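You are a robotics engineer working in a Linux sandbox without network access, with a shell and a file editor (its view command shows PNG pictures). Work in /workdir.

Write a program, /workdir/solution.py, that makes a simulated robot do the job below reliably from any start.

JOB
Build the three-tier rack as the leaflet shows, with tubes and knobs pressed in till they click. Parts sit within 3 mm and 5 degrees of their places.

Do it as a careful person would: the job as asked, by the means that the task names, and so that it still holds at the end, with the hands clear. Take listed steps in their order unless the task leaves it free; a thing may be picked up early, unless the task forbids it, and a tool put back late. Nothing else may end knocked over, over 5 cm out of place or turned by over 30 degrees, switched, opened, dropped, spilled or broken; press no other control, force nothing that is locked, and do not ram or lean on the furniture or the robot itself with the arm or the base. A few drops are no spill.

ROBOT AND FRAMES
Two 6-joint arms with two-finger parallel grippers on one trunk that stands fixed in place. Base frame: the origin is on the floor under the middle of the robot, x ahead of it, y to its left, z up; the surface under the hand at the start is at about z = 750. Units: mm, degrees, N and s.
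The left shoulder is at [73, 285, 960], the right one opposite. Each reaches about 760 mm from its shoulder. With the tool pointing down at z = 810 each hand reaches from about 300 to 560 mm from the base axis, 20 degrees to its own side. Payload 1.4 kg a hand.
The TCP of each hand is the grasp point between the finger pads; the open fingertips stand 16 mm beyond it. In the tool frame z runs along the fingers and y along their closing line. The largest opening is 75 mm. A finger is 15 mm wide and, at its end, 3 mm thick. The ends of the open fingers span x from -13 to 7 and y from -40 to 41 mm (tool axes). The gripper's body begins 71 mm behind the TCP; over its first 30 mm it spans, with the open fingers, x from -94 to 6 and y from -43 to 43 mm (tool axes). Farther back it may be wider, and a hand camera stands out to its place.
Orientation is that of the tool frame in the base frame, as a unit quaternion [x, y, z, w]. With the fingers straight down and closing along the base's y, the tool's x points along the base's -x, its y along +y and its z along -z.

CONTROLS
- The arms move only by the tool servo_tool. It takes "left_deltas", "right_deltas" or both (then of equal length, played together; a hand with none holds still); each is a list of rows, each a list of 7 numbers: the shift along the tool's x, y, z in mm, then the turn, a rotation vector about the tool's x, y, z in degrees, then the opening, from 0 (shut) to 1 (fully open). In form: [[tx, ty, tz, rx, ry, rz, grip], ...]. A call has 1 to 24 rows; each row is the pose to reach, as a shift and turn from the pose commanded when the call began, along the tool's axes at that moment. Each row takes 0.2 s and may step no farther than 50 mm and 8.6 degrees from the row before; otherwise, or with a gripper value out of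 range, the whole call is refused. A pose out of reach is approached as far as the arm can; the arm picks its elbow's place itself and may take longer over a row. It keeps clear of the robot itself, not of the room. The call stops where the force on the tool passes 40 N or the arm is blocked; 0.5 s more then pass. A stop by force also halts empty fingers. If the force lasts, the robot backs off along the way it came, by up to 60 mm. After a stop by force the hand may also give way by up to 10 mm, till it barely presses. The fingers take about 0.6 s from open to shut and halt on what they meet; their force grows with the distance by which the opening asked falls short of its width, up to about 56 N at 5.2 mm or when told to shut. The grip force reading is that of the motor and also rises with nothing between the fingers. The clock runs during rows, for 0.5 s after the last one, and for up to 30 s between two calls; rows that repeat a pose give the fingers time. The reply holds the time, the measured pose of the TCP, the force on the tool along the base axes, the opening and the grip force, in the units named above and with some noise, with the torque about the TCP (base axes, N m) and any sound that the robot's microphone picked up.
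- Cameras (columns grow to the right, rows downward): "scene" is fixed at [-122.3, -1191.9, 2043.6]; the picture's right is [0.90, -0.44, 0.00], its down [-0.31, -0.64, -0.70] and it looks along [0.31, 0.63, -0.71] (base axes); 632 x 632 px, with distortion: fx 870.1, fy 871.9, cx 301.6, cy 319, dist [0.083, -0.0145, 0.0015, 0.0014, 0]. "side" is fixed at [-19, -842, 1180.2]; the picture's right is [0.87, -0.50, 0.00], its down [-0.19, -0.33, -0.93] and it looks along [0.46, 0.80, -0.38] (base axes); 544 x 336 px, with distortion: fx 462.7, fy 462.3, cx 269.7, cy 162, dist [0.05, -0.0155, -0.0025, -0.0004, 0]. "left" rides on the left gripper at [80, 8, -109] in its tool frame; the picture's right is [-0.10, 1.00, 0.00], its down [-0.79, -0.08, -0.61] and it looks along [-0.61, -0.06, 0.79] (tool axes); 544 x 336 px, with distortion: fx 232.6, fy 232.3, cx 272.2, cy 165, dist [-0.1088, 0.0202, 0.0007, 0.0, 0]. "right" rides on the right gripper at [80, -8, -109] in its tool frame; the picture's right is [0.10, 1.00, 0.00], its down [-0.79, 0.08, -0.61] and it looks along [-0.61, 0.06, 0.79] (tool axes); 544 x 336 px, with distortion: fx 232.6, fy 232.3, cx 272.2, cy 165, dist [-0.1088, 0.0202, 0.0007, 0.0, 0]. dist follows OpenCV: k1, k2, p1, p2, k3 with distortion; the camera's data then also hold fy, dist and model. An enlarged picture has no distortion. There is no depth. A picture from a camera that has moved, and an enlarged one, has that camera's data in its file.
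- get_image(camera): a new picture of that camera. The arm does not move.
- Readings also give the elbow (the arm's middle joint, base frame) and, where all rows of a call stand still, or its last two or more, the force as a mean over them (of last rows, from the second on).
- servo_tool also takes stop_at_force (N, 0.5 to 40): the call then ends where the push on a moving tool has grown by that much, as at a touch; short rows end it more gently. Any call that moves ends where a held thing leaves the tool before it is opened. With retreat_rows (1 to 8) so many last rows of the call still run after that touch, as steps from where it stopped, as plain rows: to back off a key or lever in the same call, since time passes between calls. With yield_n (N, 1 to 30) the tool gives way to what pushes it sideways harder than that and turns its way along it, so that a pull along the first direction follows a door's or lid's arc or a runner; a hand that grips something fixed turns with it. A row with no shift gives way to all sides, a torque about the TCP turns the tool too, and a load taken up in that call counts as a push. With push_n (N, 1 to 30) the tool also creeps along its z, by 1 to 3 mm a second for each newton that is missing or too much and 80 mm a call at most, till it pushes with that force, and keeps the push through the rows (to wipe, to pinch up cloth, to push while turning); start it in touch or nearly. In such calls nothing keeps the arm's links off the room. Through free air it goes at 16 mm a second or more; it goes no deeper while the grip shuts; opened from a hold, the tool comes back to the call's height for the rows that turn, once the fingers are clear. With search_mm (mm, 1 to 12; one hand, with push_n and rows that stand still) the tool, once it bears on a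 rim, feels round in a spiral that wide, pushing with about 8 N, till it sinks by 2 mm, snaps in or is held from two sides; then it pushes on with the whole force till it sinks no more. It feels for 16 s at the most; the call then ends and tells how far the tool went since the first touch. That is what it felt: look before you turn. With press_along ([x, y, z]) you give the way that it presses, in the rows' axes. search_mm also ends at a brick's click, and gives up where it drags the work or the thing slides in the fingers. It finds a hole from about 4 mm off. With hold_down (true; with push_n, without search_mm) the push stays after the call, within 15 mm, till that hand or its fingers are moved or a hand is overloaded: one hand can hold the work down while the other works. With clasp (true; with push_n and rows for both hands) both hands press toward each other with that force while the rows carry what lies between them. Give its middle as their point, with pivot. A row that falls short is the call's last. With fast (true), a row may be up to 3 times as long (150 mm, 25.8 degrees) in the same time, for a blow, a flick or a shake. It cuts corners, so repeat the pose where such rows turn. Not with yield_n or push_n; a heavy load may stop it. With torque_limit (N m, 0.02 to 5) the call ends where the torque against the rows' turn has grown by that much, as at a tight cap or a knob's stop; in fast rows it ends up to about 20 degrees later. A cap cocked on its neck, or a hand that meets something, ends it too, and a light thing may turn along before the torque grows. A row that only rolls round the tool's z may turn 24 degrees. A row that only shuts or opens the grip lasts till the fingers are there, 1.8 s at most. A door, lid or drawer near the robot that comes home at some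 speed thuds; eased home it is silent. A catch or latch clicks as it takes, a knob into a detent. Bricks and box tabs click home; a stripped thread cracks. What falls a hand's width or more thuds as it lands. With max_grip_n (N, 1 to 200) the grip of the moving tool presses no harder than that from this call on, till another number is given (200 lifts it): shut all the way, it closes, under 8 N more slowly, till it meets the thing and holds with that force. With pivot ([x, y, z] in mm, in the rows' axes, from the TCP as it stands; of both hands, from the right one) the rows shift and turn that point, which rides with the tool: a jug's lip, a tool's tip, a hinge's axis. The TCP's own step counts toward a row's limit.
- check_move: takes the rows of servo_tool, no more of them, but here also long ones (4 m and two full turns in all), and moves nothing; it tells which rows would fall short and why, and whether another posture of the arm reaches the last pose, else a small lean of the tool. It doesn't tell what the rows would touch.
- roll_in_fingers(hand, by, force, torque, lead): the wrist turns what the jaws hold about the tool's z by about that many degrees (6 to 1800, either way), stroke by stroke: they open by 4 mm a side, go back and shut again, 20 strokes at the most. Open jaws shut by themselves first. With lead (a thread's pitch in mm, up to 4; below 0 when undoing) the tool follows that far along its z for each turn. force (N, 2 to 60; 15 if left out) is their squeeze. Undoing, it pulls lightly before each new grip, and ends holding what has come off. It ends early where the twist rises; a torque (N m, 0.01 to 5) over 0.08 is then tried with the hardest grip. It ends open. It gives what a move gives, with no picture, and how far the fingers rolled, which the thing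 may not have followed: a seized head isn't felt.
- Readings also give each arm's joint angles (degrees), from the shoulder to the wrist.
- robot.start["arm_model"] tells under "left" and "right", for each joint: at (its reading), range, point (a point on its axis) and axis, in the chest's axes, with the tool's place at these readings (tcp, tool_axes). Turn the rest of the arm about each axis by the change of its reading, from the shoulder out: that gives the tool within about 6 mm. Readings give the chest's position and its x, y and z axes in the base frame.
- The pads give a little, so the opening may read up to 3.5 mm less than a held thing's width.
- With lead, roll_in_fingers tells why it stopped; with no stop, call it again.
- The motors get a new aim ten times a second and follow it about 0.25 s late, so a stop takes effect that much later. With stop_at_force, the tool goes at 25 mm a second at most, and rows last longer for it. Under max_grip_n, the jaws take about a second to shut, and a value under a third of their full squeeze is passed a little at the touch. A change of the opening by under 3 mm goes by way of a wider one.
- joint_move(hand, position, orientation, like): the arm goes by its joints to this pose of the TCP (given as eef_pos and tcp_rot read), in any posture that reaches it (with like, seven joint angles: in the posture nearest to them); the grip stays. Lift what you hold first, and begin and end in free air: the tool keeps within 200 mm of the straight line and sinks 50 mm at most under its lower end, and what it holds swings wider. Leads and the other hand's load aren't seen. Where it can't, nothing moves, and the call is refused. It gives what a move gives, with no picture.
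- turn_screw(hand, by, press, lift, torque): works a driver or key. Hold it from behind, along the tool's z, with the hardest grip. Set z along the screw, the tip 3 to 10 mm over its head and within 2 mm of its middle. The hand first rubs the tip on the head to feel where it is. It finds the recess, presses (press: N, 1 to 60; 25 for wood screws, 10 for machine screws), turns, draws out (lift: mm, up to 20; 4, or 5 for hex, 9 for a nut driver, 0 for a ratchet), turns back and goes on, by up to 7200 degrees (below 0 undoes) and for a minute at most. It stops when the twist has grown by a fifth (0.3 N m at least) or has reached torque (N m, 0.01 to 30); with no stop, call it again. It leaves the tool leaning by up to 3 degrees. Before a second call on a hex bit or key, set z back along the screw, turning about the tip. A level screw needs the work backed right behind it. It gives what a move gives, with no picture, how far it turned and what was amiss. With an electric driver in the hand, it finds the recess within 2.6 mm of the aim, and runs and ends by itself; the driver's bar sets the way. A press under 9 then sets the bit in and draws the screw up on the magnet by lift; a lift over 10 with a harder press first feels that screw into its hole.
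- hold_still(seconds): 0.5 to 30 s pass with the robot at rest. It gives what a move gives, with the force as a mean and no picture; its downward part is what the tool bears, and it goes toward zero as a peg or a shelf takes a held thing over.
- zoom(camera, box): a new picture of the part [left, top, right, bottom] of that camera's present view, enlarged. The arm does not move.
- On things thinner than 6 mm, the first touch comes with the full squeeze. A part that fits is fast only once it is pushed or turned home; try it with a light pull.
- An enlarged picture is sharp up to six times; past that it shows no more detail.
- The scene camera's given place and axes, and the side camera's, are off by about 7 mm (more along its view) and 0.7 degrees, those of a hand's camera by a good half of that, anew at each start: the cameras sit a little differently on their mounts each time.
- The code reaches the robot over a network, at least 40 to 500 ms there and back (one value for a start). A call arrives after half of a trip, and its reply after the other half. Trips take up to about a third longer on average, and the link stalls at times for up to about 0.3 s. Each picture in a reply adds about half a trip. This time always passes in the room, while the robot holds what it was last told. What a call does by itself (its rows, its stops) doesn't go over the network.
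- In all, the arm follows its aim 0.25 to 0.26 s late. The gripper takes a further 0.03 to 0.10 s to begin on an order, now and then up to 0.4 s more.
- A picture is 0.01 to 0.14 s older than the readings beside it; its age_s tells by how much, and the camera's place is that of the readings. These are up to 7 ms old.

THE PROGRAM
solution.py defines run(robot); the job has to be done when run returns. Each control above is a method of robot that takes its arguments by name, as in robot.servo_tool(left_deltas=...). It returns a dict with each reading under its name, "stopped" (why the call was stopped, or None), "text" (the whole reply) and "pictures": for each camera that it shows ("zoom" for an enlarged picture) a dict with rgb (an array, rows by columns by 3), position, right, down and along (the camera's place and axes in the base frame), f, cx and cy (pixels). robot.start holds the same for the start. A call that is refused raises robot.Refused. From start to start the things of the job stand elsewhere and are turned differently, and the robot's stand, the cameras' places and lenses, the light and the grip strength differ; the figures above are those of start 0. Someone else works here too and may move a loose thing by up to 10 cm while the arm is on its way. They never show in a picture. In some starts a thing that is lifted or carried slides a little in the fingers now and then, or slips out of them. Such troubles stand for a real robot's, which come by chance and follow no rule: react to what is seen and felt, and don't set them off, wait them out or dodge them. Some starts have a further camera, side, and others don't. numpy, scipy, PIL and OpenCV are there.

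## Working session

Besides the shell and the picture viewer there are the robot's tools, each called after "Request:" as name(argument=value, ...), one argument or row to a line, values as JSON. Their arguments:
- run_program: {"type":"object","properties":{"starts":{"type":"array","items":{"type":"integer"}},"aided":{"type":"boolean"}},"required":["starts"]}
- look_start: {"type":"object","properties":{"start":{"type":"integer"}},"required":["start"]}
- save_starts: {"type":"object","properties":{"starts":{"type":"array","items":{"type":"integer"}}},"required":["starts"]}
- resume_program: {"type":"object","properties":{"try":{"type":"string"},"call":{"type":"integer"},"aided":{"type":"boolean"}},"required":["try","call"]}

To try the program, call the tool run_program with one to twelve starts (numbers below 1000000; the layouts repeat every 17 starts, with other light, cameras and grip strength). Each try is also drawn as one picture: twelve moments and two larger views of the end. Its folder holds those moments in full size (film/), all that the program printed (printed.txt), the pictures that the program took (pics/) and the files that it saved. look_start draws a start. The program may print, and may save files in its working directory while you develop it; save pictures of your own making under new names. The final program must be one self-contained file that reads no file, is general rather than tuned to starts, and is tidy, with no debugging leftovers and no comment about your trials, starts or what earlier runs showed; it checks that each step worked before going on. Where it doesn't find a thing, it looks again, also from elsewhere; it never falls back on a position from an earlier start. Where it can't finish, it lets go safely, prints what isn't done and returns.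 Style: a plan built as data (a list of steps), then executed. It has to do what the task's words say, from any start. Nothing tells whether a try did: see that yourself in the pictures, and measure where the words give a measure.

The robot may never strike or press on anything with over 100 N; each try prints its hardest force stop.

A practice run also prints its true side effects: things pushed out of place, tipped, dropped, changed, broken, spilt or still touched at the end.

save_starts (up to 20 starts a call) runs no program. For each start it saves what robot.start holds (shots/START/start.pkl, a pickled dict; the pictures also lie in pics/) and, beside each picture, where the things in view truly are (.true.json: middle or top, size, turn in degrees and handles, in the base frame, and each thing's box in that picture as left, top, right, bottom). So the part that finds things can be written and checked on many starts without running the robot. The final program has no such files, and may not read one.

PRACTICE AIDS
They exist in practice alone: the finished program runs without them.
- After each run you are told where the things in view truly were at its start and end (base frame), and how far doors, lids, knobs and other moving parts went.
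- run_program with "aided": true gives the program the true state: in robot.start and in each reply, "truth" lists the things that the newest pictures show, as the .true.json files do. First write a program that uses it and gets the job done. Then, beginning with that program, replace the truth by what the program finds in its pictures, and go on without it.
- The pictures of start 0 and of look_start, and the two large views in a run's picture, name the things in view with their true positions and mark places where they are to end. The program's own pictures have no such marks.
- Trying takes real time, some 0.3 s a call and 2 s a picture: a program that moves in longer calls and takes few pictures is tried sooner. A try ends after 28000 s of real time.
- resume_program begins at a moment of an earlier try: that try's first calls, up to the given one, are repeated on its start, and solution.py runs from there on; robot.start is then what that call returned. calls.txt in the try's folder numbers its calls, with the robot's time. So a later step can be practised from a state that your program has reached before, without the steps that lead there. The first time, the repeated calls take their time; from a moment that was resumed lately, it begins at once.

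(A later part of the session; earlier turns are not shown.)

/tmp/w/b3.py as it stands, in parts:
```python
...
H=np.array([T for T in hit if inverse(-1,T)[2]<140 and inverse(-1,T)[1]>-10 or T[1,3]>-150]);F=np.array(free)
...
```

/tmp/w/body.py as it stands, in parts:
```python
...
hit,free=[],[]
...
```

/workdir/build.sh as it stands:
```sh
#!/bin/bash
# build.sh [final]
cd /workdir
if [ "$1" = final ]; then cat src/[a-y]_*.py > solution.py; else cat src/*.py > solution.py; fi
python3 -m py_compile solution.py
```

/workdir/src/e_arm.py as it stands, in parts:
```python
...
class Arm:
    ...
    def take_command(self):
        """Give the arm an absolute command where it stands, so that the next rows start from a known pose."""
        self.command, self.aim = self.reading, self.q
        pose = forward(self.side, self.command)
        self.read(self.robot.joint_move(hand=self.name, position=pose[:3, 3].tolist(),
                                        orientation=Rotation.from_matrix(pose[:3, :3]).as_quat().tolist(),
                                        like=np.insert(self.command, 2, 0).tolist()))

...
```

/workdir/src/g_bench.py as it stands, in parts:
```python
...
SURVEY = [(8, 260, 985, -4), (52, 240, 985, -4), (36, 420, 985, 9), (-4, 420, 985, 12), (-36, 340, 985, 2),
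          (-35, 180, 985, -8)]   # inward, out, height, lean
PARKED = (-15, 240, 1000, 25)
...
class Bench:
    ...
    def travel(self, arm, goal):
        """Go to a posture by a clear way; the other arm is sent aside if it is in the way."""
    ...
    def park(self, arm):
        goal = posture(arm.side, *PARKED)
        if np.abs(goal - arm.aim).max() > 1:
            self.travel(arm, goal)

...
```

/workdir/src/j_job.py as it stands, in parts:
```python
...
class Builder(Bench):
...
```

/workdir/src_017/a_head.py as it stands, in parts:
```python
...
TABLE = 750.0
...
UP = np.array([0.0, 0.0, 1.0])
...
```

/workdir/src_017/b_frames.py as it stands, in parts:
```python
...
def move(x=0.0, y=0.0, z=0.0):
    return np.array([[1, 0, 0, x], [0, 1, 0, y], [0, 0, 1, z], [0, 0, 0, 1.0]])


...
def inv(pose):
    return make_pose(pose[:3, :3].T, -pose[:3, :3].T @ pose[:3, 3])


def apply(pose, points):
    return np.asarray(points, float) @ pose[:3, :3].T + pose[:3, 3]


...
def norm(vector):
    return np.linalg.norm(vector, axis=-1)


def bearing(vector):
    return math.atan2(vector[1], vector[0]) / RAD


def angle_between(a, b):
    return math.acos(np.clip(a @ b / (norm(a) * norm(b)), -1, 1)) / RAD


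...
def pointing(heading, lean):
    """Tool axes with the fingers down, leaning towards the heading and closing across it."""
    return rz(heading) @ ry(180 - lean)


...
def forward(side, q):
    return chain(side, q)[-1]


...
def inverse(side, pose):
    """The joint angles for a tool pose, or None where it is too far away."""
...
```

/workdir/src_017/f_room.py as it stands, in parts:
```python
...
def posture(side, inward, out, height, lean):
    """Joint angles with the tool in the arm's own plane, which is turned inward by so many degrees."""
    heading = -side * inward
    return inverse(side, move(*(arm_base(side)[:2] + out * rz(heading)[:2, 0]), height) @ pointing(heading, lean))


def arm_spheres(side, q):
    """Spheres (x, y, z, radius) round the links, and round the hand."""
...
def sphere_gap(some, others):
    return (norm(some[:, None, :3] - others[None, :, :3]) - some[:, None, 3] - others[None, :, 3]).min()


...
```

```bash
cd /workdir; cat src/j_job.py src/z_dev.py
```

```text
# ---------------------------------------------------------------- the job

ROUNDS, TROUBLES = 16, 7    # for one step


class Builder(Bench):
    def __init__(self, robot):
        super().__init__(robot)
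        self.site, self.trays, self.refusal = None, [], robot.Refused

    def loose(self, kind):
        return [part for part in self.parts if part.kind is kind and part.parent is None and part.seat is None]

    def holder(self):
        return next((arm for arm in self.arms if arm.held), None)

    # ---- deciding

    def planner(self, part, foresee=False):
        """A planner for a part on the bench as it is, or as it will be once the rack stands."""
        if not foresee:
            return Planner(part, self.room([part]))
        room = self.room([p for p in self.parts if p is part or p.kind not in (CUP, KNOB)])
        return Planner(part, room._replace(cloud=np.vstack([room.cloud, rack_cloud(self.site, part.kind is CUP)])))

    def detour(self, planner, later, goals):
        places = free_places(self, planner.part, np.vstack([planner.room.cloud, later.room.cloud]))
        return planner.detour(self.arms, places, later, goals)

    def choose(self, parts, seats):
        """The best way to fill one of the seats with one of the parts, or else to put a part where it is handier."""
        planners = [self.planner(part) for part in sorted(parts, key=lambda p: norm(p.middle() - self.site[:3, 3]))[:4]]
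        best = by_cost(option._replace(cost=option.cost + 2 * rank + 0.3 * order)
                       for rank, goals in enumerate(seats) for order, planner in enumerate(planners)
                       if (option := planner.direct(self.arms, goals)))
        for planner in planners:
            if planner.part.kind not in (TUBE, DIVIDER) and (best is None or best.cost > AWKWARD):
                option = self.detour(planner, planner, sum(seats, []))
                best = by_cost([best, option and option._replace(cost=option.cost + 5)])
        if best is None:
            raise Trouble(f"there is no way to take a {parts[0].kind.name} to its place")
        return best

    def at_hand(self, kind):
        """The parts of a kind to go on with: the one in hand, or else the loose ones."""
        if arm := self.holder():
            if arm.held.kind is kind:
                return [arm.held]
            self.put_away(arm)
        if not self.loose(kind):
            self.search([kind])
        if not self.loose(kind):
            raise Trouble(f"no {kind.name} is to be seen")
        return self.loose(kind)

    def spare_one(self, dividers):
        """All but the divider that best allows the far reach to the top tray."""
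        goals, = seat_goals(DIVIDER, top_tray(self.site))
        best = by_cost(self.planner(part).direct(self.arms, goals) for part in dividers)
        return [part for part in dividers if best is None or part is not best.part]

    # ---- taking and letting go

    def pick(self, option):
        """Measure the part from above and take it. Says whether it was still where the option assumed."""
        arm, part, grasp = option.arm, option.part, option.grasp

        def tool(height=0.0):
            return move(z=height) @ part.world() @ grasp.pose

        def stayed(expected, shift):
            change = offset(tool(), expected)
            return norm(change[:3]) < shift and norm(change[3:]) < 7

        expected = tool()
        with arm.heading_for(expected):
            self.travel(arm, arm.joints(tool(HOVER)))
            arm.set_grip(grasp.opening)
            if self.locate(arm, part) is not part or not stayed(expected, 12):
                return False
            arm.trust_look()
            expected = tool()
            arm.slide(tool(HOVER - 15), tool())
            arm.settle(1.5)
            if self.fit([self.view(arm, part.corners(12))], [part]) and not stayed(expected, 5):
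                arm.rise(HOVER)
                return False
            if not arm.take(part, grasp):
                arm.rise(HOVER)
                raise Trouble(f"the fingers did not close on the {part.kind.name}")
        arm.rise(HOVER)
        arm.check_hold()
        self.fit([self.view(arm, part.corners(12))], [part])
        return True

    def set_down(self, arm, goal):
        """Stand the part in hand on the table, and measure it there."""
        part = arm.held

        def tool(height):
            return move(z=height) @ goal.pose @ inv(part.pose)

        with arm.heading_for(tool(0)):
            self.travel(arm, arm.joints(tool(HOVER)))
            arm.check_hold()
            self.fit([self.view(arm, part.corners(12))], [part])
            arm.slide(tool(HOVER - 15), tool(12))
            arm.settle(1.5)
            arm.slide(tool(-4), pace=4)
        arm.let_go()
        arm.rise(HOVER)
        self.locate(arm, part)

    def put_away(self, arm):
        """Stand the part in hand at any free place."""
        planner, kind = self.planner(arm.held), arm.held.kind
        goals = [Goal(move(*place) @ move(z=kind.stand) @ rz(angle), None)
                 for place in free_places(self, arm.held, planner.room.cloud) for angle in range(0, 360, 30)]
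        option = planner.direct([arm], goals)
        if option is None:
            raise Trouble(f"there is no place to put the {kind.name} down")
        self.set_down(arm, option.goal)

    def carry_out(self, option):
        """Take the part, unless it is in hand, and put it where the option says. Says whether it is now seated."""
        if option.arm.held or self.pick(option):
            if option.goal.tray:
                Fitting(self, option.arm, option.goal).run()
                return True
            self.set_down(option.arm, option.goal)
        return False

    # ---- the actions of the plan; each makes one move at most and says whether its step is done

    def clear_site(self, step):
        """Move the parts of a kind out from where the rack is to stand."""
        footprint = KDTree(rack_cloud(self.site)[:, :2])
        for part in self.at_hand(step.kind):
            if part.parent or footprint.query(apply(part.world(), part.shape.cloud)[:, :2])[0].min() < 22:
                goals = sum(seat_goals(step.kind, top_tray(self.site)), [])
                option = self.detour(self.planner(part), self.planner(part, foresee=True), goals)
                if option is None:
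                    raise Trouble(f"a {part.kind.name} is in the way and cannot be moved")
                return self.carry_out(option)
        return True

    def found_rack(self, step):
        """Stand the green tray level at the site."""
        tray, = self.at_hand(step.kind)
        pose = tray.world()
        turn = min(angle_between(pose[:3, 0], sign * self.site[:3, 0]) for sign in (1, -1))
        if tray.parent or norm(pose[:3, 3] - self.site[:3, 3]) > 14 or turn > 8 or angle_between(pose[:3, 2], UP) > 2.5:
            return self.carry_out(self.choose([tray], [[Goal(self.site @ twin, None) for twin in GREEN.twins()]]))
        tray.seat, tray.drift = Goal(pose, None), RACK_DRIFT
        self.site, self.trays = pose, [tray]
        return True

    def lay_ready(self, step):
        """While there is still room, put the parts of a kind where each can go straight to its seat on the top tray."""
        seats = seat_goals(step.kind, top_tray(self.site))
        planners = {part: self.planner(part, foresee=True) for part in self.at_hand(step.kind)}
        for goals in seats[:len(planners)]:
            best = None if self.holder() else by_cost(planner.direct(self.arms, goals) for planner in planners.values())
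            if best is None or best.cost > HANDY:
                option = by_cost(self.detour(self.planner(part), planner, goals) for part, planner in planners.items())
                if option and (self.holder() or option.cost < (best.cost - 2 if best else LOST_CAUSE)):
                    return self.carry_out(option)
            if best:
                del planners[best.part]
        return not self.holder()

    def fill_seat(self, step):
        """Put one more part of a kind into its seat."""
        tray = self.trays[step.tier]
        seats = seat_goals(step.kind, tray, [part for part in self.parts if part.parent is tray])
        parts = self.at_hand(step.kind)
        option = self.choose(self.spare_one(parts) if step.kind is DIVIDER and len(parts) > 1 else parts, seats)
        seated = self.carry_out(option)
        if seated and step.kind in TRAYS:
            self.trays.append(option.part)
        return seated

    # ---- running the plan

    def prepare(self):
        self.calibrate()
        self.survey()
        self.site = choose_site(self, self.at_hand(GREEN)[0])

    def perform(self, step):
        """Repeat a step's action till it is done, backing off after any trouble."""
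        troubles = 0
        for _ in range(ROUNDS):
            try:
                self.back_off()
                if getattr(self, step.action)(step):
                    return
            except (Trouble, self.refusal) as trouble:
                troubles += 1
                print("Starting over:", trouble)
                if troubles == TROUBLES:
                    break
        if step.needed:
            raise Trouble(f"the {step.kind.name} did not get to its place")

    def back_off(self):
        """Get the hands into free air, and look for whatever has been lost."""
        for arm in self.arms:
            if arm.held and not arm.holds():
                self.lose(arm.held)
                arm.held = None
                arm.set_grip(arm.grasp.opening)
            if self.room([arm.held]).clearance(arm, arm.q, arm.opening, arm.load()) < 8:
                arm.relax()
                arm.rise(55)
        if self.lost and not self.holder():
            kinds, self.lost = [part.kind for part in self.lost], []
            self.search(kinds)

    def finish(self):
        """Put down whatever is still in hand, and take the hands away."""
        for _ in range(3):
            try:
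                self.back_off()
                if arm := self.holder():
                    self.put_away(arm)
                for arm in self.arms:
                    self.park(arm)
                return
            except (Trouble, self.refusal) as trouble:
                print("Clearing the hands again:", trouble)


def run(robot):
    builder, to_do = Builder(robot), list(PLAN)
    try:
        builder.prepare()
        while to_do:
            builder.perform(to_do[0])
            del to_do[0]
    except (Trouble, robot.Refused) as trouble:
        print("Giving up:", trouble)
    builder.finish()
    missing = [f"{step.kind.name} (tier {step.tier + 1})" for step in to_do if step.needed]
    print("Not in place: " + ", ".join(missing) if missing else "The rack is built.")
# ================================================================ DEV ONLY
import pickle as _pk, time as _tm, os as _os, traceback as _tb, sys as _sys
np.set_printoptions(precision=1, suppress=True, linewidth=170, sign=' ')
class _D: log=None; n=0; calls=0; t=0; fits=0; truth={}; save=True; pics=[]
def L(*a):
    if _D.log is None:_D.log=open('log.txt','w')
    print(f'[{_D.calls} {_D.t:.0f}s]',*a,file=_D.log,flush=True)
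class _Rec:
    keep=True
    def __init__(s,r):s._r=r;s.start=r.start;s.Refused=r.Refused;s._f=open('rec.pkl' if s.keep else '/dev/null','wb');s._keep('start',{},r.start)
    def _keep(s,name,kw,rep):
        _D.t=rep.get('time_s',_D.t);d=dict(rep);d.pop('text',None)
        d['pictures']={k:{**p,'rgb':cv2.imencode('.png',p['rgb'])[1]} for k,p in (rep.get('pictures') or {}).items() if k in('left','right','zoom')}
        _pk.dump((name,kw,d),s._f);s._f.flush()
        for t in rep.get('truth') or []:_D.truth.setdefault(t['name'],[]).append(t)
    def __getattr__(s,name):
        def f(**kw):
            rep=getattr(s._r,name)(**kw);_D.calls+=1;s._keep(name,kw,rep)
            if rep.get('stopped') or rep.get('heard'):L(name,'STOP',rep.get('stopped'),'HEARD',rep.get('heard'))
            return rep
        return f
def draw_fit(f,name):
    ims=[]
    for v in f.views:
        im=(255*(np.clip(v.image[:,:,::-1],0,255)/255)**.6).astype(np.uint8).copy()
        for t in f.traces:
            if t.view is v:
                e=t.rows@f.step;w=t.window(.6);pl,st=t.match(e,w/2)
                for u,ok in zip(t.pixels+t.normals*e[:,None],(abs(pl-e)<w)&(st>.4)):cv2.circle(im,tuple(np.round(u*16).astype(int)),12,(0,255,0) if ok else (0,0,255),-1,cv2.LINE_AA,4)
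        ims.append(cv2.resize(im,(544,336)))
    cv2.imwrite(name,np.hstack(ims),[cv2.IMWRITE_JPEG_QUALITY,85])
_Fit=Fit.__init__
def _fit(s,views,parts,scenery=(),rank=0):
    t=_tm.process_time();_Fit(s,views,parts,scenery,rank);_D.fits+=1
    nm=lambda p:getattr(getattr(p,'kind',None),'name','fingers').split()[0]
    if views[0].lens.distortion is None or nm(parts[0])=='fingers':
        L(f'  fit{_D.fits} r{rank} {_tm.process_time()-t:.2f}s s{s.surprise():.1f}',*[f'{nm(p)} {s.quality(p):.2f}'+str([f"{a:.2f}/{len(t.points)}" for t,a in s.shares.items() if t.part is p]).replace("'","") for p in parts],parts[0].world()[:3,3],f'col {colour_share(views[0],parts[0]):.2f}' if hasattr(parts[0],'kind') else '')
        if _D.save:draw_fit(s,f'f{_D.fits:03d}.jpg')
Fit.__init__=_fit
_sb=Bench.solve_bias
def _solve(s,sights,tray):
    w=_sb(s,sights,tray);L('bias',*[np.r_[a.bias,offset(a.footing@move(*arm_base(a.side)),move(*arm_base(a.side)))[:5]].round(1).tolist() for a in s.arms],w,tray.pose[:3,3]);return w
Bench.solve_bias=_solve
def show_parts(b):
    for p in b.parts:
        T=p.world();L('part',p.kind.name,p.middle(),f'yaw {bearing(T[:3,0]):.1f} tilt {angle_between(T[:3,2],UP):.1f} bottom {p.bottom():.1f}')
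def _wrap(cls,name,after=None,before=None):
    f=getattr(cls,name)
    def g(s,*a,**k):
        if before:before(s,*a,**k)
        r=f(s,*a,**k)
        if after:after(s,r,*a,**k)
        return r
    setattr(cls,name,g)
def _tool(T):
    return f'{T[:3,3]} hd {bearing(-T[:3,0]+T[:3,2]*1e-3):.0f} lean {angle_between(T[:3,2],-UP):.0f}'
def _opt(o):
    return f'{o.part.kind.name} at {o.part.middle()} {o.arm.name} cost {o.cost:.1f} pick {_tool(o.part.world()@o.grasp.pose)} place {_tool(o.goal.world()@o.grasp.pose)} {"seat" if o.goal.tray else "TABLE"}'
_wrap(Builder,'pick',lambda s,r,o:L('picked',r,f'open {o.arm.opening:.1f}','inhand',offset(inv(o.part.pose),o.grasp.pose) if r else ''),lambda s,o:L('PICK',_opt(o)))
_wrap(Fitting,'watch',lambda s,r:L('watch',len(s.eyes),str(r).replace('\n',''),'rot',offset(inv(s.goal.world())@s.part.world(),np.eye(4))[3:],'miss',s.arm.miss()[:3],'inhand',offset(inv(s.part.pose),s.arm.grasp.pose) if s.arm.held else '','aim',s.aim))
_wrap(Arm,'push',lambda s,r,f,p:L('push',f,s.hand.pose[:3,3],s.heard))
_wrap(Arm,'set_grip',lambda s,r,o:L('grip',s.name,o,f'{s.opening:.1f}','miss',s.miss()))
_wrap(Bench,'travel',lambda s,r,a,q:L('travel',a.name,_tool(a.hand.pose),'miss',a.miss()[:3]))
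def _surveyed(s,r):
    show_parts(s);L('missing',{k.name:s.missing(k) for k in KINDS if s.missing(k)})
_wrap(Bench,'survey',_surveyed)
def draw_map(s,name):
    im=cv2.cvtColor((60+np.clip(s.space,0,40)*2+80*(s.space>0)).astype(np.uint8),cv2.COLOR_GRAY2BGR);im=cv2.resize(im,None,fx=3,fy=3,interpolation=0)
    for c,col in [(s.fixtures,(0,120,200)),(rack_cloud(s.site)[::5],(255,0,0))]+[(apply(p.world(),p.shape.cloud),(0,0,255)) for p in s.parts]:
        for u in ((c[:,:2]-[BENCH[0][0],BENCH[1][0]])*3/MAP_CELL+1).astype(int):cv2.circle(im,tuple(u),0,col)
    cv2.imwrite(name,im.transpose(1,0,2)[::-1,::-1])
class _P(_pk.Pickler):
    def persistent_id(s,o):
        if isinstance(o,Kind):return 'K'+o.name
        if isinstance(o,Shape):return 'S'+[k.name for k in KINDS if k.shape is o][0]
        if isinstance(o,_Rec):return 'R'
        if isinstance(o,type) and issubclass(o,Exception):return 'CTrouble'
        if isinstance(o,type) and o.__module__==__name__:return 'C'+o.__name__
class _U(_pk.Unpickler):
    def persistent_load(s,i):
        if i=='R':return s.robot
        if i[0]=='C':return globals()[i[1:]]
        k=[k for k in KINDS if k.name==i[1:]][0];return k if i[0]=='K' else k.shape
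def load_state(path,robot=None):
    u=_U(open(path,'rb'));u.robot=robot;return u.load()
def _save(s,n):
    _P(open(f'state_{_D.calls:04d}.pkl','wb')).dump((n,_D.calls,s))
def _act(name):
    f=getattr(Builder,name)
    def act(s,step):
        _save(s,_D.n)
        try:return f(s,step)
        except Trouble as e:L('TROUBLE',repr(e),'|'.join(f.name for f in _tb.extract_tb(e.__traceback__)[1:] if f.name not in('g','f')));raise
    setattr(Builder,name,act)
for _n in {s.action for s in PLAN}:_act(_n)
_perform=Builder.perform
def _per(s,step):
    if _D.n<0:draw_map(s,'map.png');L('site',s.site[:3,3],bearing(s.site[:3,0]));_D.n=0
    L('======== STEP',_D.n,step.action,step.kind.name,step.tier)
    _perform(s,step)
    _D.n+=1
    if _D.n>=_D.stop:raise SystemExit
Builder.perform=_per
_run=run
def run(robot):
    t=_tm.process_time();R=_Rec(robot);_D.n=-1
    cfg={};exec(open('/workdir/dev.cfg').read(),cfg);_D.stop=cfg.get('stop',99)
    if cfg.get('exp'):
        g=dict(globals());exec(open(cfg['exp']).read(),g);return g['exp'](R)
    if cfg.get('peek'):
        for c in ('left','right'):robot.get_image(camera=c)
        for c,bx in cfg['peek'].items():robot.zoom(camera=c,box=bx)
        return
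    try:
        if robot.start['time_s']>0:
            import glob
            best=None
            for path in cfg['resume']:
                st=load_state(path,R)
                d=sum(norm(np.delete(np.array(robot.start[a.name+'_joint angles']),2)-a.reading) for a in st[2].arms) if 'left_joint angles' in robot.start else 0
                if best is None or d<best[0]:best=(d,st,path)
            _D.n,_D.calls,b=best[1];L('resume',best[2],best[0])
            for step in PLAN[_D.n:]:b.perform(step)
            b.finish()
        else:_run(R)
    except SystemExit:pass
    except Exception:L(_tb.format_exc());print(_tb.format_exc()[-400:])
    import resource;print(f'step {_D.n} calls {_D.calls} sim {_D.t:.0f}s cpu {_tm.process_time()-t:.0f}s mem {resource.getrusage(0).ru_maxrss//1024}')
```

```bash
cd /workdir; cat /tmp/w/body.py | head -60; cat x2.py | head -40; cat dry.py; cat dryall.sh; cat ed.py; cat st.py
```

```text
import pickle,re,sys;sys.path.insert(0,'/workdir')
from solution import *
o=pickle.load(open('/workdir/runs/019_start0/probe.pkl','rb'))
hit,free=[],[]
for s,e,t in o:
    if 'every row' in t:free.append(e)
    elif t.startswith("right hand would fall short: row 2 (row 2: the arm would meet the robot's body"):
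        d=float(re.search(r'short by ([\d.]+)',t)[1]);v=(s-e)[:3,3];hit.append(move(*v/norm(v)*d)@e)
def pts(T):
    q=inverse(-1,T);l,h=arm_spheres(-1,q)
    return apply(T,np.vstack([apply(p,s.skin) for s,p in gripper_solids(22)])),l
if __name__=='__main__':
  print(len(hit),len(free))
  import matplotlib;matplotlib.use('Agg');import matplotlib.pyplot as plt
  f,a=plt.subplots(2,2,figsize=(13,10))
  for S,c in((free,'g'),(hit,'r')):
    P=np.array([(lambda p:p[p[:,0].argmin()])(pts(T)[0]) for T in S])
    a[0,0].plot(P[:,1],P[:,0],c+'.');a[0,1].plot(P[:,0],P[:,2],c+'.')
    P=np.array([(lambda p:p[norm(p[:,:2]).argmin()])(pts(T)[0]) for T in S])
    a[1,0].plot(P[:,1],P[:,0],c+'.');a[1,1].plot(norm(P[:,:2]),P[:,2],c+'.')
  plt.tight_layout();plt.savefig('o.png',dpi=80)
def exp(R):
    import pickle
    b=Builder(R);b.park(b.arms[0]);arm=b.arms[1]
    b.travel(arm,posture(-1,25,380,1000,20));arm.take_command()
    base=inv(forward(-1,arm.command));rng=np.random.default_rng(0);out=[]
    while len(out)<900:
        end=move(*rng.uniform((120,-330,780),(300,260,1120 if rng.random()<.4 else 840)))@pointing(rng.uniform(-60,170),rng.uniform(-10,50))
        start=move(*rng.uniform((110,-50,0),(200,20,60)))@end
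        qs=[inverse(-1,nudge(start,offset(end,start)*s)) for s in np.linspace(0,1,6)]
        if min(joint_room(q) for q in qs)<1:continue
        rows=[[*offset(base@p,np.eye(4)).tolist(),0.3] for p in (start,end)]
        try:t=R.check_move(right_deltas=rows)['text']
        except R.Refused as e:t='REFUSED '+str(e)
        out.append((start,end,t))
    pickle.dump(out,open('probe.pkl','wb'))
"""dry.py LAYOUT... : kinematic dry run of the plan (no vision) on true layouts with random knobs"""
import sys,os,json,time;os.makedirs('/tmp/w',exist_ok=True);os.chdir('/tmp/w');sys.path.insert(0,'/workdir')
import solution as S
from solution import *
import pickle
S._D.save=False;S._D.stop=99;S._save=lambda *a:None;S.draw_map=lambda *a:None
V=os.environ.get('V');LOG=[]
def L(*a):
    t=' '.join(map(str,a));LOG.append(t)
    if V and (V=='2' or not t.startswith(('travel','grip','watch','push','picked'))):print(t[:200],flush=True)
S.L=L
ref=pickle.load(open('/workdir/dryref.pkl','rb'))
def make(n,seed):
    st=pickle.load(open(f'/workdir/shots/{n}/start.pkl','rb'))
    class R:start=st;Refused=KeyError
    b=Builder(R);T=json.load(open(f'/workdir/shots/{n}/pics/000_scene.true.json'))['things']
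    sh=np.mean([t['centre'] for t in T if 'tube' in t['name']],0)[:2]-[532.5,-350]
    for t in T:
        k=[k for k in KINDS if k.name.split()[0] in t['name']];k=DIVIDER if 'divider' in t['name'] else k[0]
        z={TUBE:772,DIVIDER:758,CUP:750}.get(k,796);P=move(*t['centre'][:2],z)@rz(t['yaw'])
        if k is DIVIDER:P=move(*t['centre'][:2],z)@rz(90)
        if k is CUP:P=P@move(-4)
        b.parts.append(Part(k,P))
    rng=np.random.default_rng(seed*100+n);b.note_stands()
    while b.missing(KNOB):
        p=rng.uniform((300,-450),(690,-60))
        if p[0]>630 and p[1]>-280:continue
        p+=sh
        if norm(b.room().cloud[:,:2]-p).min()>24:b.parts.append(Part(KNOB,move(*p,768)))
    b.space=cv2.warpAffine(ref,np.float32([[1,0,sh[0]/5],[0,1,sh[1]/5]]),ref.shape[::-1])
    b.floor=TABLE+55;b.furniture=furniture([sh+[532.5,-350]])
    for a in b.arms:a.calibrated=True;a.note(posture(a.side,*PARKED));a.aim=a.q;a.command=a.q
    return b
ROWS=[0]
def send(s,cs):
    cs=list(cs);ROWS[0]+=len(cs)+3;s.command=cs[-1]
    s.opening=s.grip if s.grip>0 else s.grasp.width-1
    if not getattr(s,'pushing',0):s.note(cs[-1])
Arm.send=send;Arm.command_for=lambda s,q:q
def push(s,f,p):s.heard=True
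Arm.push=push
Bench.view=lambda s,a,p=None:ROWS.__setitem__(0,ROWS[0]+2)
Bench.fit=lambda s,*a,**k:True
ov=S.viewpoint;NOVIEW=[]
def vp(*a):
    r=ov(*a)
    if r is None:NOVIEW.append(S._D.n)
    return r
S.viewpoint=vp
if __name__=='__main__':
  for n in map(int,sys.argv[1:]):
    LOG.clear();NOVIEW.clear();ROWS[0]=0;t=time.time();b=make(n,int(os.environ.get('SEED',0)));S._D.n=-1;res='ok'
    try:
        b.site=choose_site(b,b.loose(GREEN)[0])
        for step in PLAN:b.perform(step)
        b.finish()
    except Trouble as e:res='FAIL'
    costs=[(l.split()[1][:2]+l.split(' cost ')[0].split()[-1][0].upper()+l.split(' cost ')[1].split()[0]+('*' if 'TABLE' in l else '')) for l in LOG if l.startswith('PICK')]
    print(n,res,'step',S._D.n,f'{time.time()-t:.0f}s sim {ROWS[0]*.2:.0f}s site',b.site[:2,3],f'{bearing(b.site[:3,0]):.0f}','noview',NOVIEW,' '.join(costs),set(l[8:] for l in LOG if l.startswith('TROUBLE')),flush=True)
#!/bin/bash
cd /workdir; for n in ${@:-0 1 2 3 4 5 6 7 8 9 10 11 12 13 14 15 16}; do echo $n; done | xargs -P2 -I{} sh -c 'timeout 250 python3 dry.py {} 2>&1 | grep -v "^Starting" | tail -3 || echo {} timeout' | sed -u 's/ diR[0-9.]* tuR[0-9.]* tuR[0-9.]* tuR[0-9.]* tuR[0-9.]*//g'
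def sub(path,a,b,count=1):
    path='/workdir/src/'+[f for f in __import__('os').listdir('/workdir/src') if f.startswith(path)][0]
    s=open(path).read(); assert s.count(a)>=1,(path,a); assert count!=1 or s.count(a)==1,('many',path,a); open(path,'w').write(s.replace(a,b,count))
def between(path,a,b,new):
    """replace from the start of a up to (not including) b"""
    path='/workdir/src/'+[f for f in __import__('os').listdir('/workdir/src') if f.startswith(path)][0]
    s=open(path).read(); i=s.index(a); j=s.index(b,i+1) if b else len(s); open(path,'w').write(s[:i]+new+s[j:])
import sys,re,glob
for d in sorted(glob.glob(f'/workdir/runs/{sys.argv[1]}_*'),key=lambda d:int(d.split('start')[1])):
    out=[];cur=None
    for l in open(d+'/log.txt'):
        m=re.match(r'\[(\d+) (\d+)s\] (.*)',l)
        if not m:continue
        t=int(m[2]);x=m[3]
        if x.startswith('===='):
            w=x.split();cur=dict(n=w[2],k=w[4][:2],t=t,w=0,p=0,T=0,u=0);out.append(cur)
        elif cur:
            cur['w']+=x.startswith('watch');cur['p']+=x.startswith('PICK');cur['T']+=x.startswith('TROUBLE');cur['u']+=x.startswith('push')
    print(d.split('_')[-1],f't0={out[0]["t"] if out else 0} end={t}',' '.join(f"{c['n']}{c['k']}:"+(f"w{c['w']}" if c['w'] else '')+(f"P{c['p']}" if c['p']!=1 or not c['w'] else '')+(f"u{c['u']}" if c['u']>1 else '')+(f"T{c['T']}" if c['T'] else '') for c in out if c['p'] or c['T']))
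```

```bash
cd /tmp/w; cat b3.py | head -50; cat > b4.py <<'E'
from body import *
def gap(T,S,X=140,Z=848):
    c=apply(T,S[:,:3]);d=np.c_[c[:,0]-X,c[:,2]-Z]
    g=np.where((d>0).all(1),norm(d),d.max(1))-S[:,3]
    return g.min(),g.argmin()
o=22.5
for name,S in dict(simple=[(100,-6,-129,26),(-15,20+o/2,-22,53),(-15,-20-o/2,-22,53),(-44,42,-68,61),(-44,-42,-68,61)],
   fit=[(100,-6,-129,26),(-15,20+o/2,-22,53),(-15,-20-o/2,-22,53),(-64,42,-73,58),(-22,-43,-55,59),(3,59,-54,30),(-44,0,-160,60)],
   sym=[(100,0,-129,28),(-15,20+o/2,-22,53),(-15,-20-o/2,-22,53),(-60,42,-72,58),(-60,-42,-72,58),(-22,43,-55,59),(-22,-43,-55,59)]).items():
    S=np.array(S,float);H=np.array([gap(T,S) for T in hit]);F=np.array([gap(T,S) for T in free])
    print(name,'hit',np.percentile(H[:,0],[0,5,25,50,75,95,99,100]),'free',np.percentile(F[:,0],[0,1,5,25]),np.bincount(H[:,1].astype(int)))
    for i in np.argsort(-H[:,0])[:6]:print('  ',H[i],hit[i][:3,3],bearing(-hit[i][:3,0]),angle_between(hit[i][:3,2],-UP))
E
python3 b4.py
```

```text
from body import *
H=np.array([T for T in hit if inverse(-1,T)[2]<140 and inverse(-1,T)[1]>-10 or T[1,3]>-150]);F=np.array(free)
def dist(p,T):
    C=p[:-2].reshape(-1,4);C=np.vstack([C,C*[1,-1,1,1]]) if SYM else C
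    W=np.einsum('nij,kj->nki',T[:,:3,:3],C[:,:3])+T[:,None,:3,3]
    return (norm(np.maximum(W[...,::2]-p[-2:],0))-C[:,3])
for SYM,C in ((0,[(85,-8,-120,40),(0,0,0,40),(-44,40,-80,60),(-44,-40,-80,60)]),(0,[(85,-8,-120,40),(0,20,0,40),(0,-20,0,40),(-80,40,-80,40),(-80,-40,-80,40),(0,40,-80,40),(0,-40,-80,40),(-44,0,-160,60)])):
    p0=np.r_[np.ravel(C),130,835.]
    lo=np.full(len(p0),-np.inf);hi=-lo;lo[3:-2:4]=10;hi[-2:]=(140,850)
    r=least_squares(lambda p:np.r_[dist(p,H).min(1),np.minimum(dist(p,F).min(1),0),(p-p0)*.01],p0,loss='soft_l1',f_scale=1,bounds=(lo,hi))
    d=dist(r.x,H);print(r.x[:-2].reshape(-1,4).round(0).tolist(),r.x[-2:],np.percentile(d.min(1),[0,2,10,50,90,95,98,100]),np.sort(dist(r.x,F).min(1))[:4],np.bincount(d.argmin(1)))
simple hit [-12.3  -7.2  -3.1   0.    4.1  14.8  74.9 133.9] free [-8.6 -4.7  2.9 19.8] [  91  181   56   98    2]
   [ 133.9    1. ] [ 214.1 -244.7  997.1] 13.378666378373836 40.5618360065609
   [ 114.9    0. ] [ 269.1 -297.7  951.7] -15.987516665060866 39.025221729339535
   [ 111.9    2. ] [ 251.5 -335.9  950.2] -18.41019325976593 31.371215028468416
   [ 96.3   1. ] [ 165.9 -266.7  973.1] 104.43804851128806 9.357878590484697
   [ 77.1   1. ] [ 257.2 -257.3  898.9] 26.04918422569972 31.71601490243527
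   [ 68.9   1. ] [ 225.4 -228.5  909.5] 15.203208959148743 14.849824260911396
fit hit [ -9.7  -6.7  -2.6  -0.1   1.2   6.5  74.9 133.9] free [-8.6 -2.6  1.9 18.7] [  80  164   30   52   33   69]
   [ 133.9    1. ] [ 214.1 -244.7  997.1] 13.378666378373836 40.5618360065609
   [ 114.9    0. ] [ 269.1 -297.7  951.7] -15.987516665060866 39.025221729339535
   [ 111.9    2. ] [ 251.5 -335.9  950.2] -18.41019325976593 31.371215028468416
   [ 96.3   1. ] [ 165.9 -266.7  973.1] 104.43804851128806 9.357878590484697
   [ 77.1   1. ] [ 257.2 -257.3  898.9] 26.04918422569972 31.71601490243527
   [ 68.9   1. ] [ 225.4 -228.5  909.5] 15.203208959148743 14.849824260911396
sym hit [-14.8  -9.2  -5.3  -1.8   0.5   8.8  74.9 133.9] free [-9.  -7.1 -0.4 17. ] [  83  116   30   36    0  130   33]
   [ 133.9    1. ] [ 214.1 -244.7  997.1] 13.378666378373836 40.5618360065609
   [ 112.9    0. ] [ 269.1 -297.7  951.7] -15.987516665060866 39.025221729339535
   [ 111.9    2. ] [ 251.5 -335.9  950.2] -18.41019325976593 31.371215028468416
   [ 96.3   1. ] [ 165.9 -266.7  973.1] 104.43804851128806 9.357878590484697
   [ 77.1   1. ] [ 257.2 -257.3  898.9] 26.04918422569972 31.71601490243527
   [ 68.9   1. ] [ 225.4 -228.5  909.5] 15.203208959148743 14.849824260911396
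```

```bash
cd /tmp/w; cat > b5.py <<'E'
from body import *
def gap(T,S,X=140,Z=848):
    c=apply(T,S[:,:3]);d=np.c_[c[:,0]-X,c[:,2]-Z]
    g=np.where((d>0).all(1),norm(d),d.max(1))-S[:,3]
    return g.min(),g.argmin()
o=22.5
S=np.array([(100,-6,-129,26),(-15,20+o/2,-22,53),(-15,-20-o/2,-22,53),(-64,42,-73,58),(-22,-43,-55,59),(3,59,-54,30),(-44,0,-160,60)],float)
def own(T):
    q=inverse(-1,T);l,h=arm_spheres(-1,q)
    return sphere_gap(np.vstack([h,l[-2:]]),l[:3]),q
for T in hit:
    g=gap(T,S)
    if g[0]>8:print(f'{g[0]:.0f}',T[:3,3],f'{bearing(-T[:3,0]):.0f} {angle_between(T[:3,2],-UP):.0f}',*own(T))
print('free')
for T in sorted(free,key=lambda T:own(T)[0])[:10]:print(f'{gap(T,S)[0]:.0f}',T[:3,3],*own(T))
print(own(forward(-1,posture(-1,*PARKED))))
for s in SURVEY:print(own(forward(-1,posture(-1,*s))))
E
python3 b5.py
```

```text
36 [ 231.5 -236.2  828.8] 23 10 -27.663070750588254 [ 20.6  -8.4 148.1  30.5  89.5  -2.8]
77 [ 257.2 -257.3  898.9] 26 32 -31.161910214100715 [  7.8 -34.9 149.9  34.6  80.5 -15.7]
9 [202.4 -39.  876.9] 87 8 93.55297295318758 [ 63.   12.  114.5  46.5  86.9 -23.7]
9 [ 267.1 -180.6  819.9] -57 41 96.7176652582431 [  47.6   12.5  133.9   45.9  129.1  109.1]
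66 [ 155.  -282.2  942.7] -29 6 -12.389763403357051 [  2.5 -37.4 137.3  74.8  93.1  31.1]
54 [ 142.1 -178.6  931.3] 61 8 -27.36237270699617 [ 56.6 -26.  134.7  63.1  89.3  -4.6]
115 [ 269.1 -297.7  951.7] -16 39 -17.07238754811584 [  8.7 -41.  142.7  41.9 105.3  19.7]
69 [ 225.4 -228.5  909.5] 15 15 -21.34136842060606 [ 23.4 -23.7 138.6  50.4  92.1   7.9]
61 [ 244.5 -191.9  885.9] 25 26 -26.34991080215226 [ 31.3 -24.9 146.7  32.4  92.6   5.4]
134 [ 214.1 -244.7  997.1] 13 41 -14.135573462063306 [ 25.  -53.6 135.9  57.7  97.5   8.9]
16 [ 182.6 -255.1  887.8] -49 5 5.420273307327847 [  8.6 -27.8 145.9  59.5  93.9  58. ]
39 [ 224.9 -307.6  808.9] -10 2 -25.718840406194225 [ -4.   -1.1 148.2  30.4  90.3   6.2]
112 [ 251.5 -335.9  950.2] -18 31 -23.718108756534235 [ -8.  -38.3 139.5  47.9  95.4   8.9]
12 [ 197.1 -298.1  836.3] 19 9 -29.57392441817671 [  6.7  -0.9 143.   46.2  91.8 -11.8]
96 [ 165.9 -266.7  973.1] 104 9 3.0349445754294493 [ 25.8 -36.6 129.8  85.   80.8 -78.5]
34 [ 200.8 -319.5  902.6] 49 49 -8.614633175331363 [ -50.6  -28.   149.4   70.1   41.5 -105.2]
61 [ 221.2 -312.   903.4] -19 7 -11.208105906832245 [ -6.2 -19.4 137.4  55.5  91.5  12.9]
40 [ 224.8 -270.3  809.6] 8 6 -28.31243660181135 [  9.9  -4.5 150.7  27.8  90.2   2. ]
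free
39 [ 219.5 -300.7  801.8] -27.46041769292065 [  0.4  -0.8 150.1  28.2  89.9  -3. ]
46 [ 198.5 -269.9  904.9] -22.83544933968924 [ 15.1 -15.  135.2  61.8  90.3  -8.1]
43 [ 231.6 -302.9  810.9] -22.792455547930224 [ -2.1  -3.8 149.6  28.2  90.8   7.7]
28 [ 172.9 -166.5  902.7] -19.887665662980268 [ 46.8 -31.4 144.8  46.9  80.7 -24.2]
53 [ 216.5 -254.3  908.5] -19.00572510192481 [ 14.1 -32.8 143.8  51.2  81.6 -24.4]
0 [ 213.9 -246.5  814.1] -15.257976557381468 [ 19.4 -15.5 157.5  24.5  85.3 -18.9]
38 [ 252.5 -312.9  808.8] -9.297717901643878 [ -3.9  -5.2 151.3  21.   90.7   2.9]
9 [ 218.  -193.9  821.1] -8.257384502041631 [ 35.4  -2.2 145.   30.7  88.6 -11.9]
100 [ 172.8 -236.4  974.5] -5.302900143749625 [ 26.7 -40.5 131.5  71.5  81.6 -24.9]
138 [ 157.3 -222.8 1013.8] -3.9706333891525247 [ 38.4 -38.7 121.6  78.8  90.   -0.1]
(np.float64(34.081285269206305), array([-15. , -20.5, 117.6,  57.8,  90. ,  -0. ]))
(np.float64(40.870105741185995), array([ 8. , 10.6, 92.7, 80.7, 90. , -0. ]))
(np.float64(34.59035921178345), array([ 52. ,   6.2,  97.8,  80.1,  90. ,   0. ]))
(np.float64(97.6258327260889), array([36. , 37.5, 52.5, 81. , 90. , -0. ]))
(np.float64(103.16044210949087), array([-4. , 33.5, 59.1, 75.4, 90. ,  0. ]))
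(np.float64(69.87009960724694), array([-36. ,  23.3,  74.9,  79.8,  90. ,  -0. ]))
(np.float64(12.422314849476365), array([-35. ,  -3.3, 108.6,  82.7,  90. ,   0. ]))
```

```bash
cd /workdir; cat > x3.py <<'E'
def exp(R):
    b=Builder(R);b.park(b.arms[0]);arm=b.arms[1]
    P=move(330,-100,850)@pointing(20,25)
    b.floor=TABLE+20
    b.travel(arm,inverse(-1,P));arm.take_command()
    def go(d,n=6):
        base=inv(forward(-1,arm.command))
        rows=[[*(base[:3,:3]@np.array(d)*(k+1)/n).tolist(),0,0,0,0.3] for k in range(n)]
        r=R.servo_tool(right_deltas=rows);print(d,r['right_eef_pos'],r['stopped'],[k for k in r if not k.startswith(('left','right','chest'))],repr(r['text'][:260]),'...',repr(r['text'][-200:]))
    go((-40,0,0));go((-110,0,-30));go((110,0,30))
E
echo "exp='/workdir/x3.py'" > dev.cfg; ./build.sh
```

```text
(no output)
```

Request:
run_program(
  starts=[0],
)

```text
start 0: the program ran to its end; ended at 13 s after 8 calls; force stops 0; side effects: none; picture: runs/020_start0/film.png
truly, at the start (base frame, mm): green bottom tray middle [500.0, -53.0, 773.0], turned -179.0 degrees; pink middle tray middle [564.0, 156.0, 777.0], turned -84.0 degrees; cream top tray middle [400.0, 215.0, 777.0], turned -90.0 degrees; hanging cup middle [353.0, 70.0, 774.0], turned -169.0 degrees; hanging cup middle [313.0, -79.0, 774.0], turned 114.0 degrees; tray divider middle [345.0, -280.0, 781.0], turned -90.0 degrees; tray divider middle [345.0, -350.0, 781.0], turned -90.0 degrees; tray divider middle [345.0, -420.0, 781.0], turned -90.0 degrees; rack tube middle [560.0, -266.0, 808.0], turned 90.0 degrees; rack tube middle [560.0, -322.0, 808.0], turned 90.0 degrees; rack tube middle [560.0, -378.0, 808.0], turned 90.0 degrees;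 rack tube middle [560.0, -434.0, 808.0], turned 90.0 degrees; rack tube middle [505.0, -266.0, 808.0], turned 90.0 degrees; rack tube middle [505.0, -322.0, 808.0], turned 90.0 degrees; rack tube middle [505.0, -378.0, 808.0], turned 90.0 degrees; rack tube middle [505.0, -434.0, 808.0], turned 90.0 degrees
truly, at the end (base frame, mm): green bottom tray middle [500.0, -53.0, 773.0], turned -179.0 degrees; pink middle tray middle [564.0, 156.0, 777.0], turned -84.0 degrees; cream top tray middle [400.0, 215.0, 777.0], turned -90.0 degrees; hanging cup middle [353.0, 70.0, 774.0], turned -169.0 degrees; hanging cup middle [313.0, -79.0, 774.0], turned 114.0 degrees; tray divider middle [345.0, -280.0, 781.0], turned -90.0 degrees; tray divider middle [345.0, -350.0, 781.0], turned -90.0 degrees; tray divider middle [345.0, -420.0, 781.0], turned -90.0 degrees; rack tube middle [560.0, -266.0, 808.0], turned 90.0 degrees; rack tube middle [560.0, -322.0, 808.0], turned 90.0 degrees; rack tube middle [560.0, -378.0, 808.0], turned 90.0 degrees; rack tube middle [560.0, -434.0, 808.0], turned 90.0 degrees; rack tube middle [505.0, -266.0, 808.0], turned 90.0 degrees; rack tube middle [505.0, -322.0, 808.0], turned 90.0 degrees; rack tube middle [505.0, -378.0, 808.0], turned 90.0 degrees; rack tube middle [505.0, -434.0, 808.0], turned 90.0 degrees
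(-40, 0, 0) [293.6, -98.9, 849.3] None ['stopped', 'text', 'time_s', 'pictures'] 'time_s: 9.8\nleft_eef_pos: [292.3, 361.5, 1001.4]\nleft_tcp_rot: [-0.128, 0.967, 0.027, 0.218]\nleft_force: [2.3, -0.1, 2.3]\nleft_wrist_torque: [-0.02, 0.06, 0.06]\nleft_opening: 75.1\nleft_grasp_force: 0.1\nleft_joint angles: [-14.9, -20.7, 0.0, 117.5, 57.8, 89.8, ' ... "\nright_elbow: [91.8, -269.4, 1223.4]\nright joints allow a turn about the tool's z of: [100.0, -150.0]\nchest position: [0.1, -0.0, 960.1]\nchest axes: [[1.0, 0.0, 0.0], [0.0, 1.0, 0.0], [0.0, 0.0, 1.0]]"
(-110, 0, -30) [196.5, -100.1, 824.2] None ['stopped', 'text', 'time_s', 'pictures'] 'time_s: 11.6\nleft_eef_pos: [292.2, 361.5, 1001.3]\nleft_tcp_rot: [-0.128, 0.967, 0.027, 0.217]\nleft_force: [1.6, -0.6, 2.2]\nleft_wrist_torque: [0.01, 0.04, 0.04]\nleft_opening: 75.1\nleft_grasp_force: 0.0\nleft_joint angles: [-15.0, -20.7, 0.0, 117.5, 57.8, 89.8, ' ... " body; short by 16.0 mm and 0.0 degrees)\nright joints allow a turn about the tool's z of: [30.0, 0.0]\nchest position: [0.1, -0.0, 960.1]\nchest axes: [[1.0, 0.0, 0.0], [0.0, 1.0, 0.0], [0.0, 0.0, 1.0]]"
(110, 0, 30) [304.2, -100.1, 853.8] None ['stopped', 'text', 'time_s', 'pictures'] 'time_s: 13.3\nleft_eef_pos: [292.1, 361.5, 1001.2]\nleft_tcp_rot: [-0.128, 0.967, 0.027, 0.217]\nleft_force: [2.5, -0.9, 1.9]\nleft_wrist_torque: [0.0, 0.08, 0.03]\nleft_opening: 75.1\nleft_grasp_force: 0.1\nleft_joint angles: [-15.0, -20.7, 0.0, 117.6, 57.8, 89.8, 0' ... "\nright_elbow: [91.1, -274.7, 1225.7]\nright joints allow a turn about the tool's z of: [100.0, -140.0]\nchest position: [0.1, -0.0, 960.1]\nchest axes: [[1.0, 0.0, 0.0], [0.0, 1.0, 0.0], [0.0, 0.0, 1.0]]"
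```

```bash
cd /workdir; cat > /tmp/w/k.py <<'E'
import pickle,sys,collections,glob
def load(p):
    f=open(p,'rb')
    while 1:
        try:yield pickle.load(f)
        except Exception:return
std=None
for p in ['runs/020_start0/rec.pkl']+sorted(glob.glob('runs/018*/rec.pkl')):
    C=[]
    for i,(n,kw,d) in enumerate(load(p)):
        if std is None:std=set(d)
        for k in d:
            if k not in std and 'allow' not in k and k!='heard':C.append((i,k,str(d[k])[:150]))
    print(p,len(C),C[:3])
E
python3 /tmp/w/k.py
```

```text
runs/020_start0/rec.pkl 1 [(7, 'right hand out of reach, approached as far as the arm can', "row 6 (row 6: the arm would meet the robot's body; short by 16.0 mm and 0.0 degrees)")]
runs/018_start18/rec.pkl 441 [(1, 'taken', ''), (2, 'taken', ''), (5, 'taken', '')]
runs/018_start19/rec.pkl 676 [(1, 'taken', ''), (2, 'taken', ''), (5, 'taken', '')]
runs/018_start21/rec.pkl 483 [(1, 'taken', ''), (2, 'taken', ''), (5, 'taken', '')]
runs/018_start23/rec.pkl 854 [(1, 'taken', ''), (2, 'taken', ''), (5, 'taken', '')]
runs/018_start24/rec.pkl 1020 [(1, 'taken', ''), (2, 'taken', ''), (5, 'taken', '')]
runs/018_start25/rec.pkl 493 [(1, 'taken', ''), (2, 'taken', ''), (5, 'taken', '')]
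runs/018_start28/rec.pkl 495 [(1, 'taken', ''), (2, 'taken', ''), (5, 'taken', '')]
runs/018_start31/rec.pkl 439 [(1, 'taken', ''), (2, 'taken', ''), (5, 'taken', '')]
runs/018_start32/rec.pkl 561 [(1, 'taken', ''), (2, 'taken', ''), (5, 'taken', '')]
runs/018_start33/rec.pkl 560 [(1, 'taken', ''), (2, 'taken', ''), (5, 'taken', '')]
```

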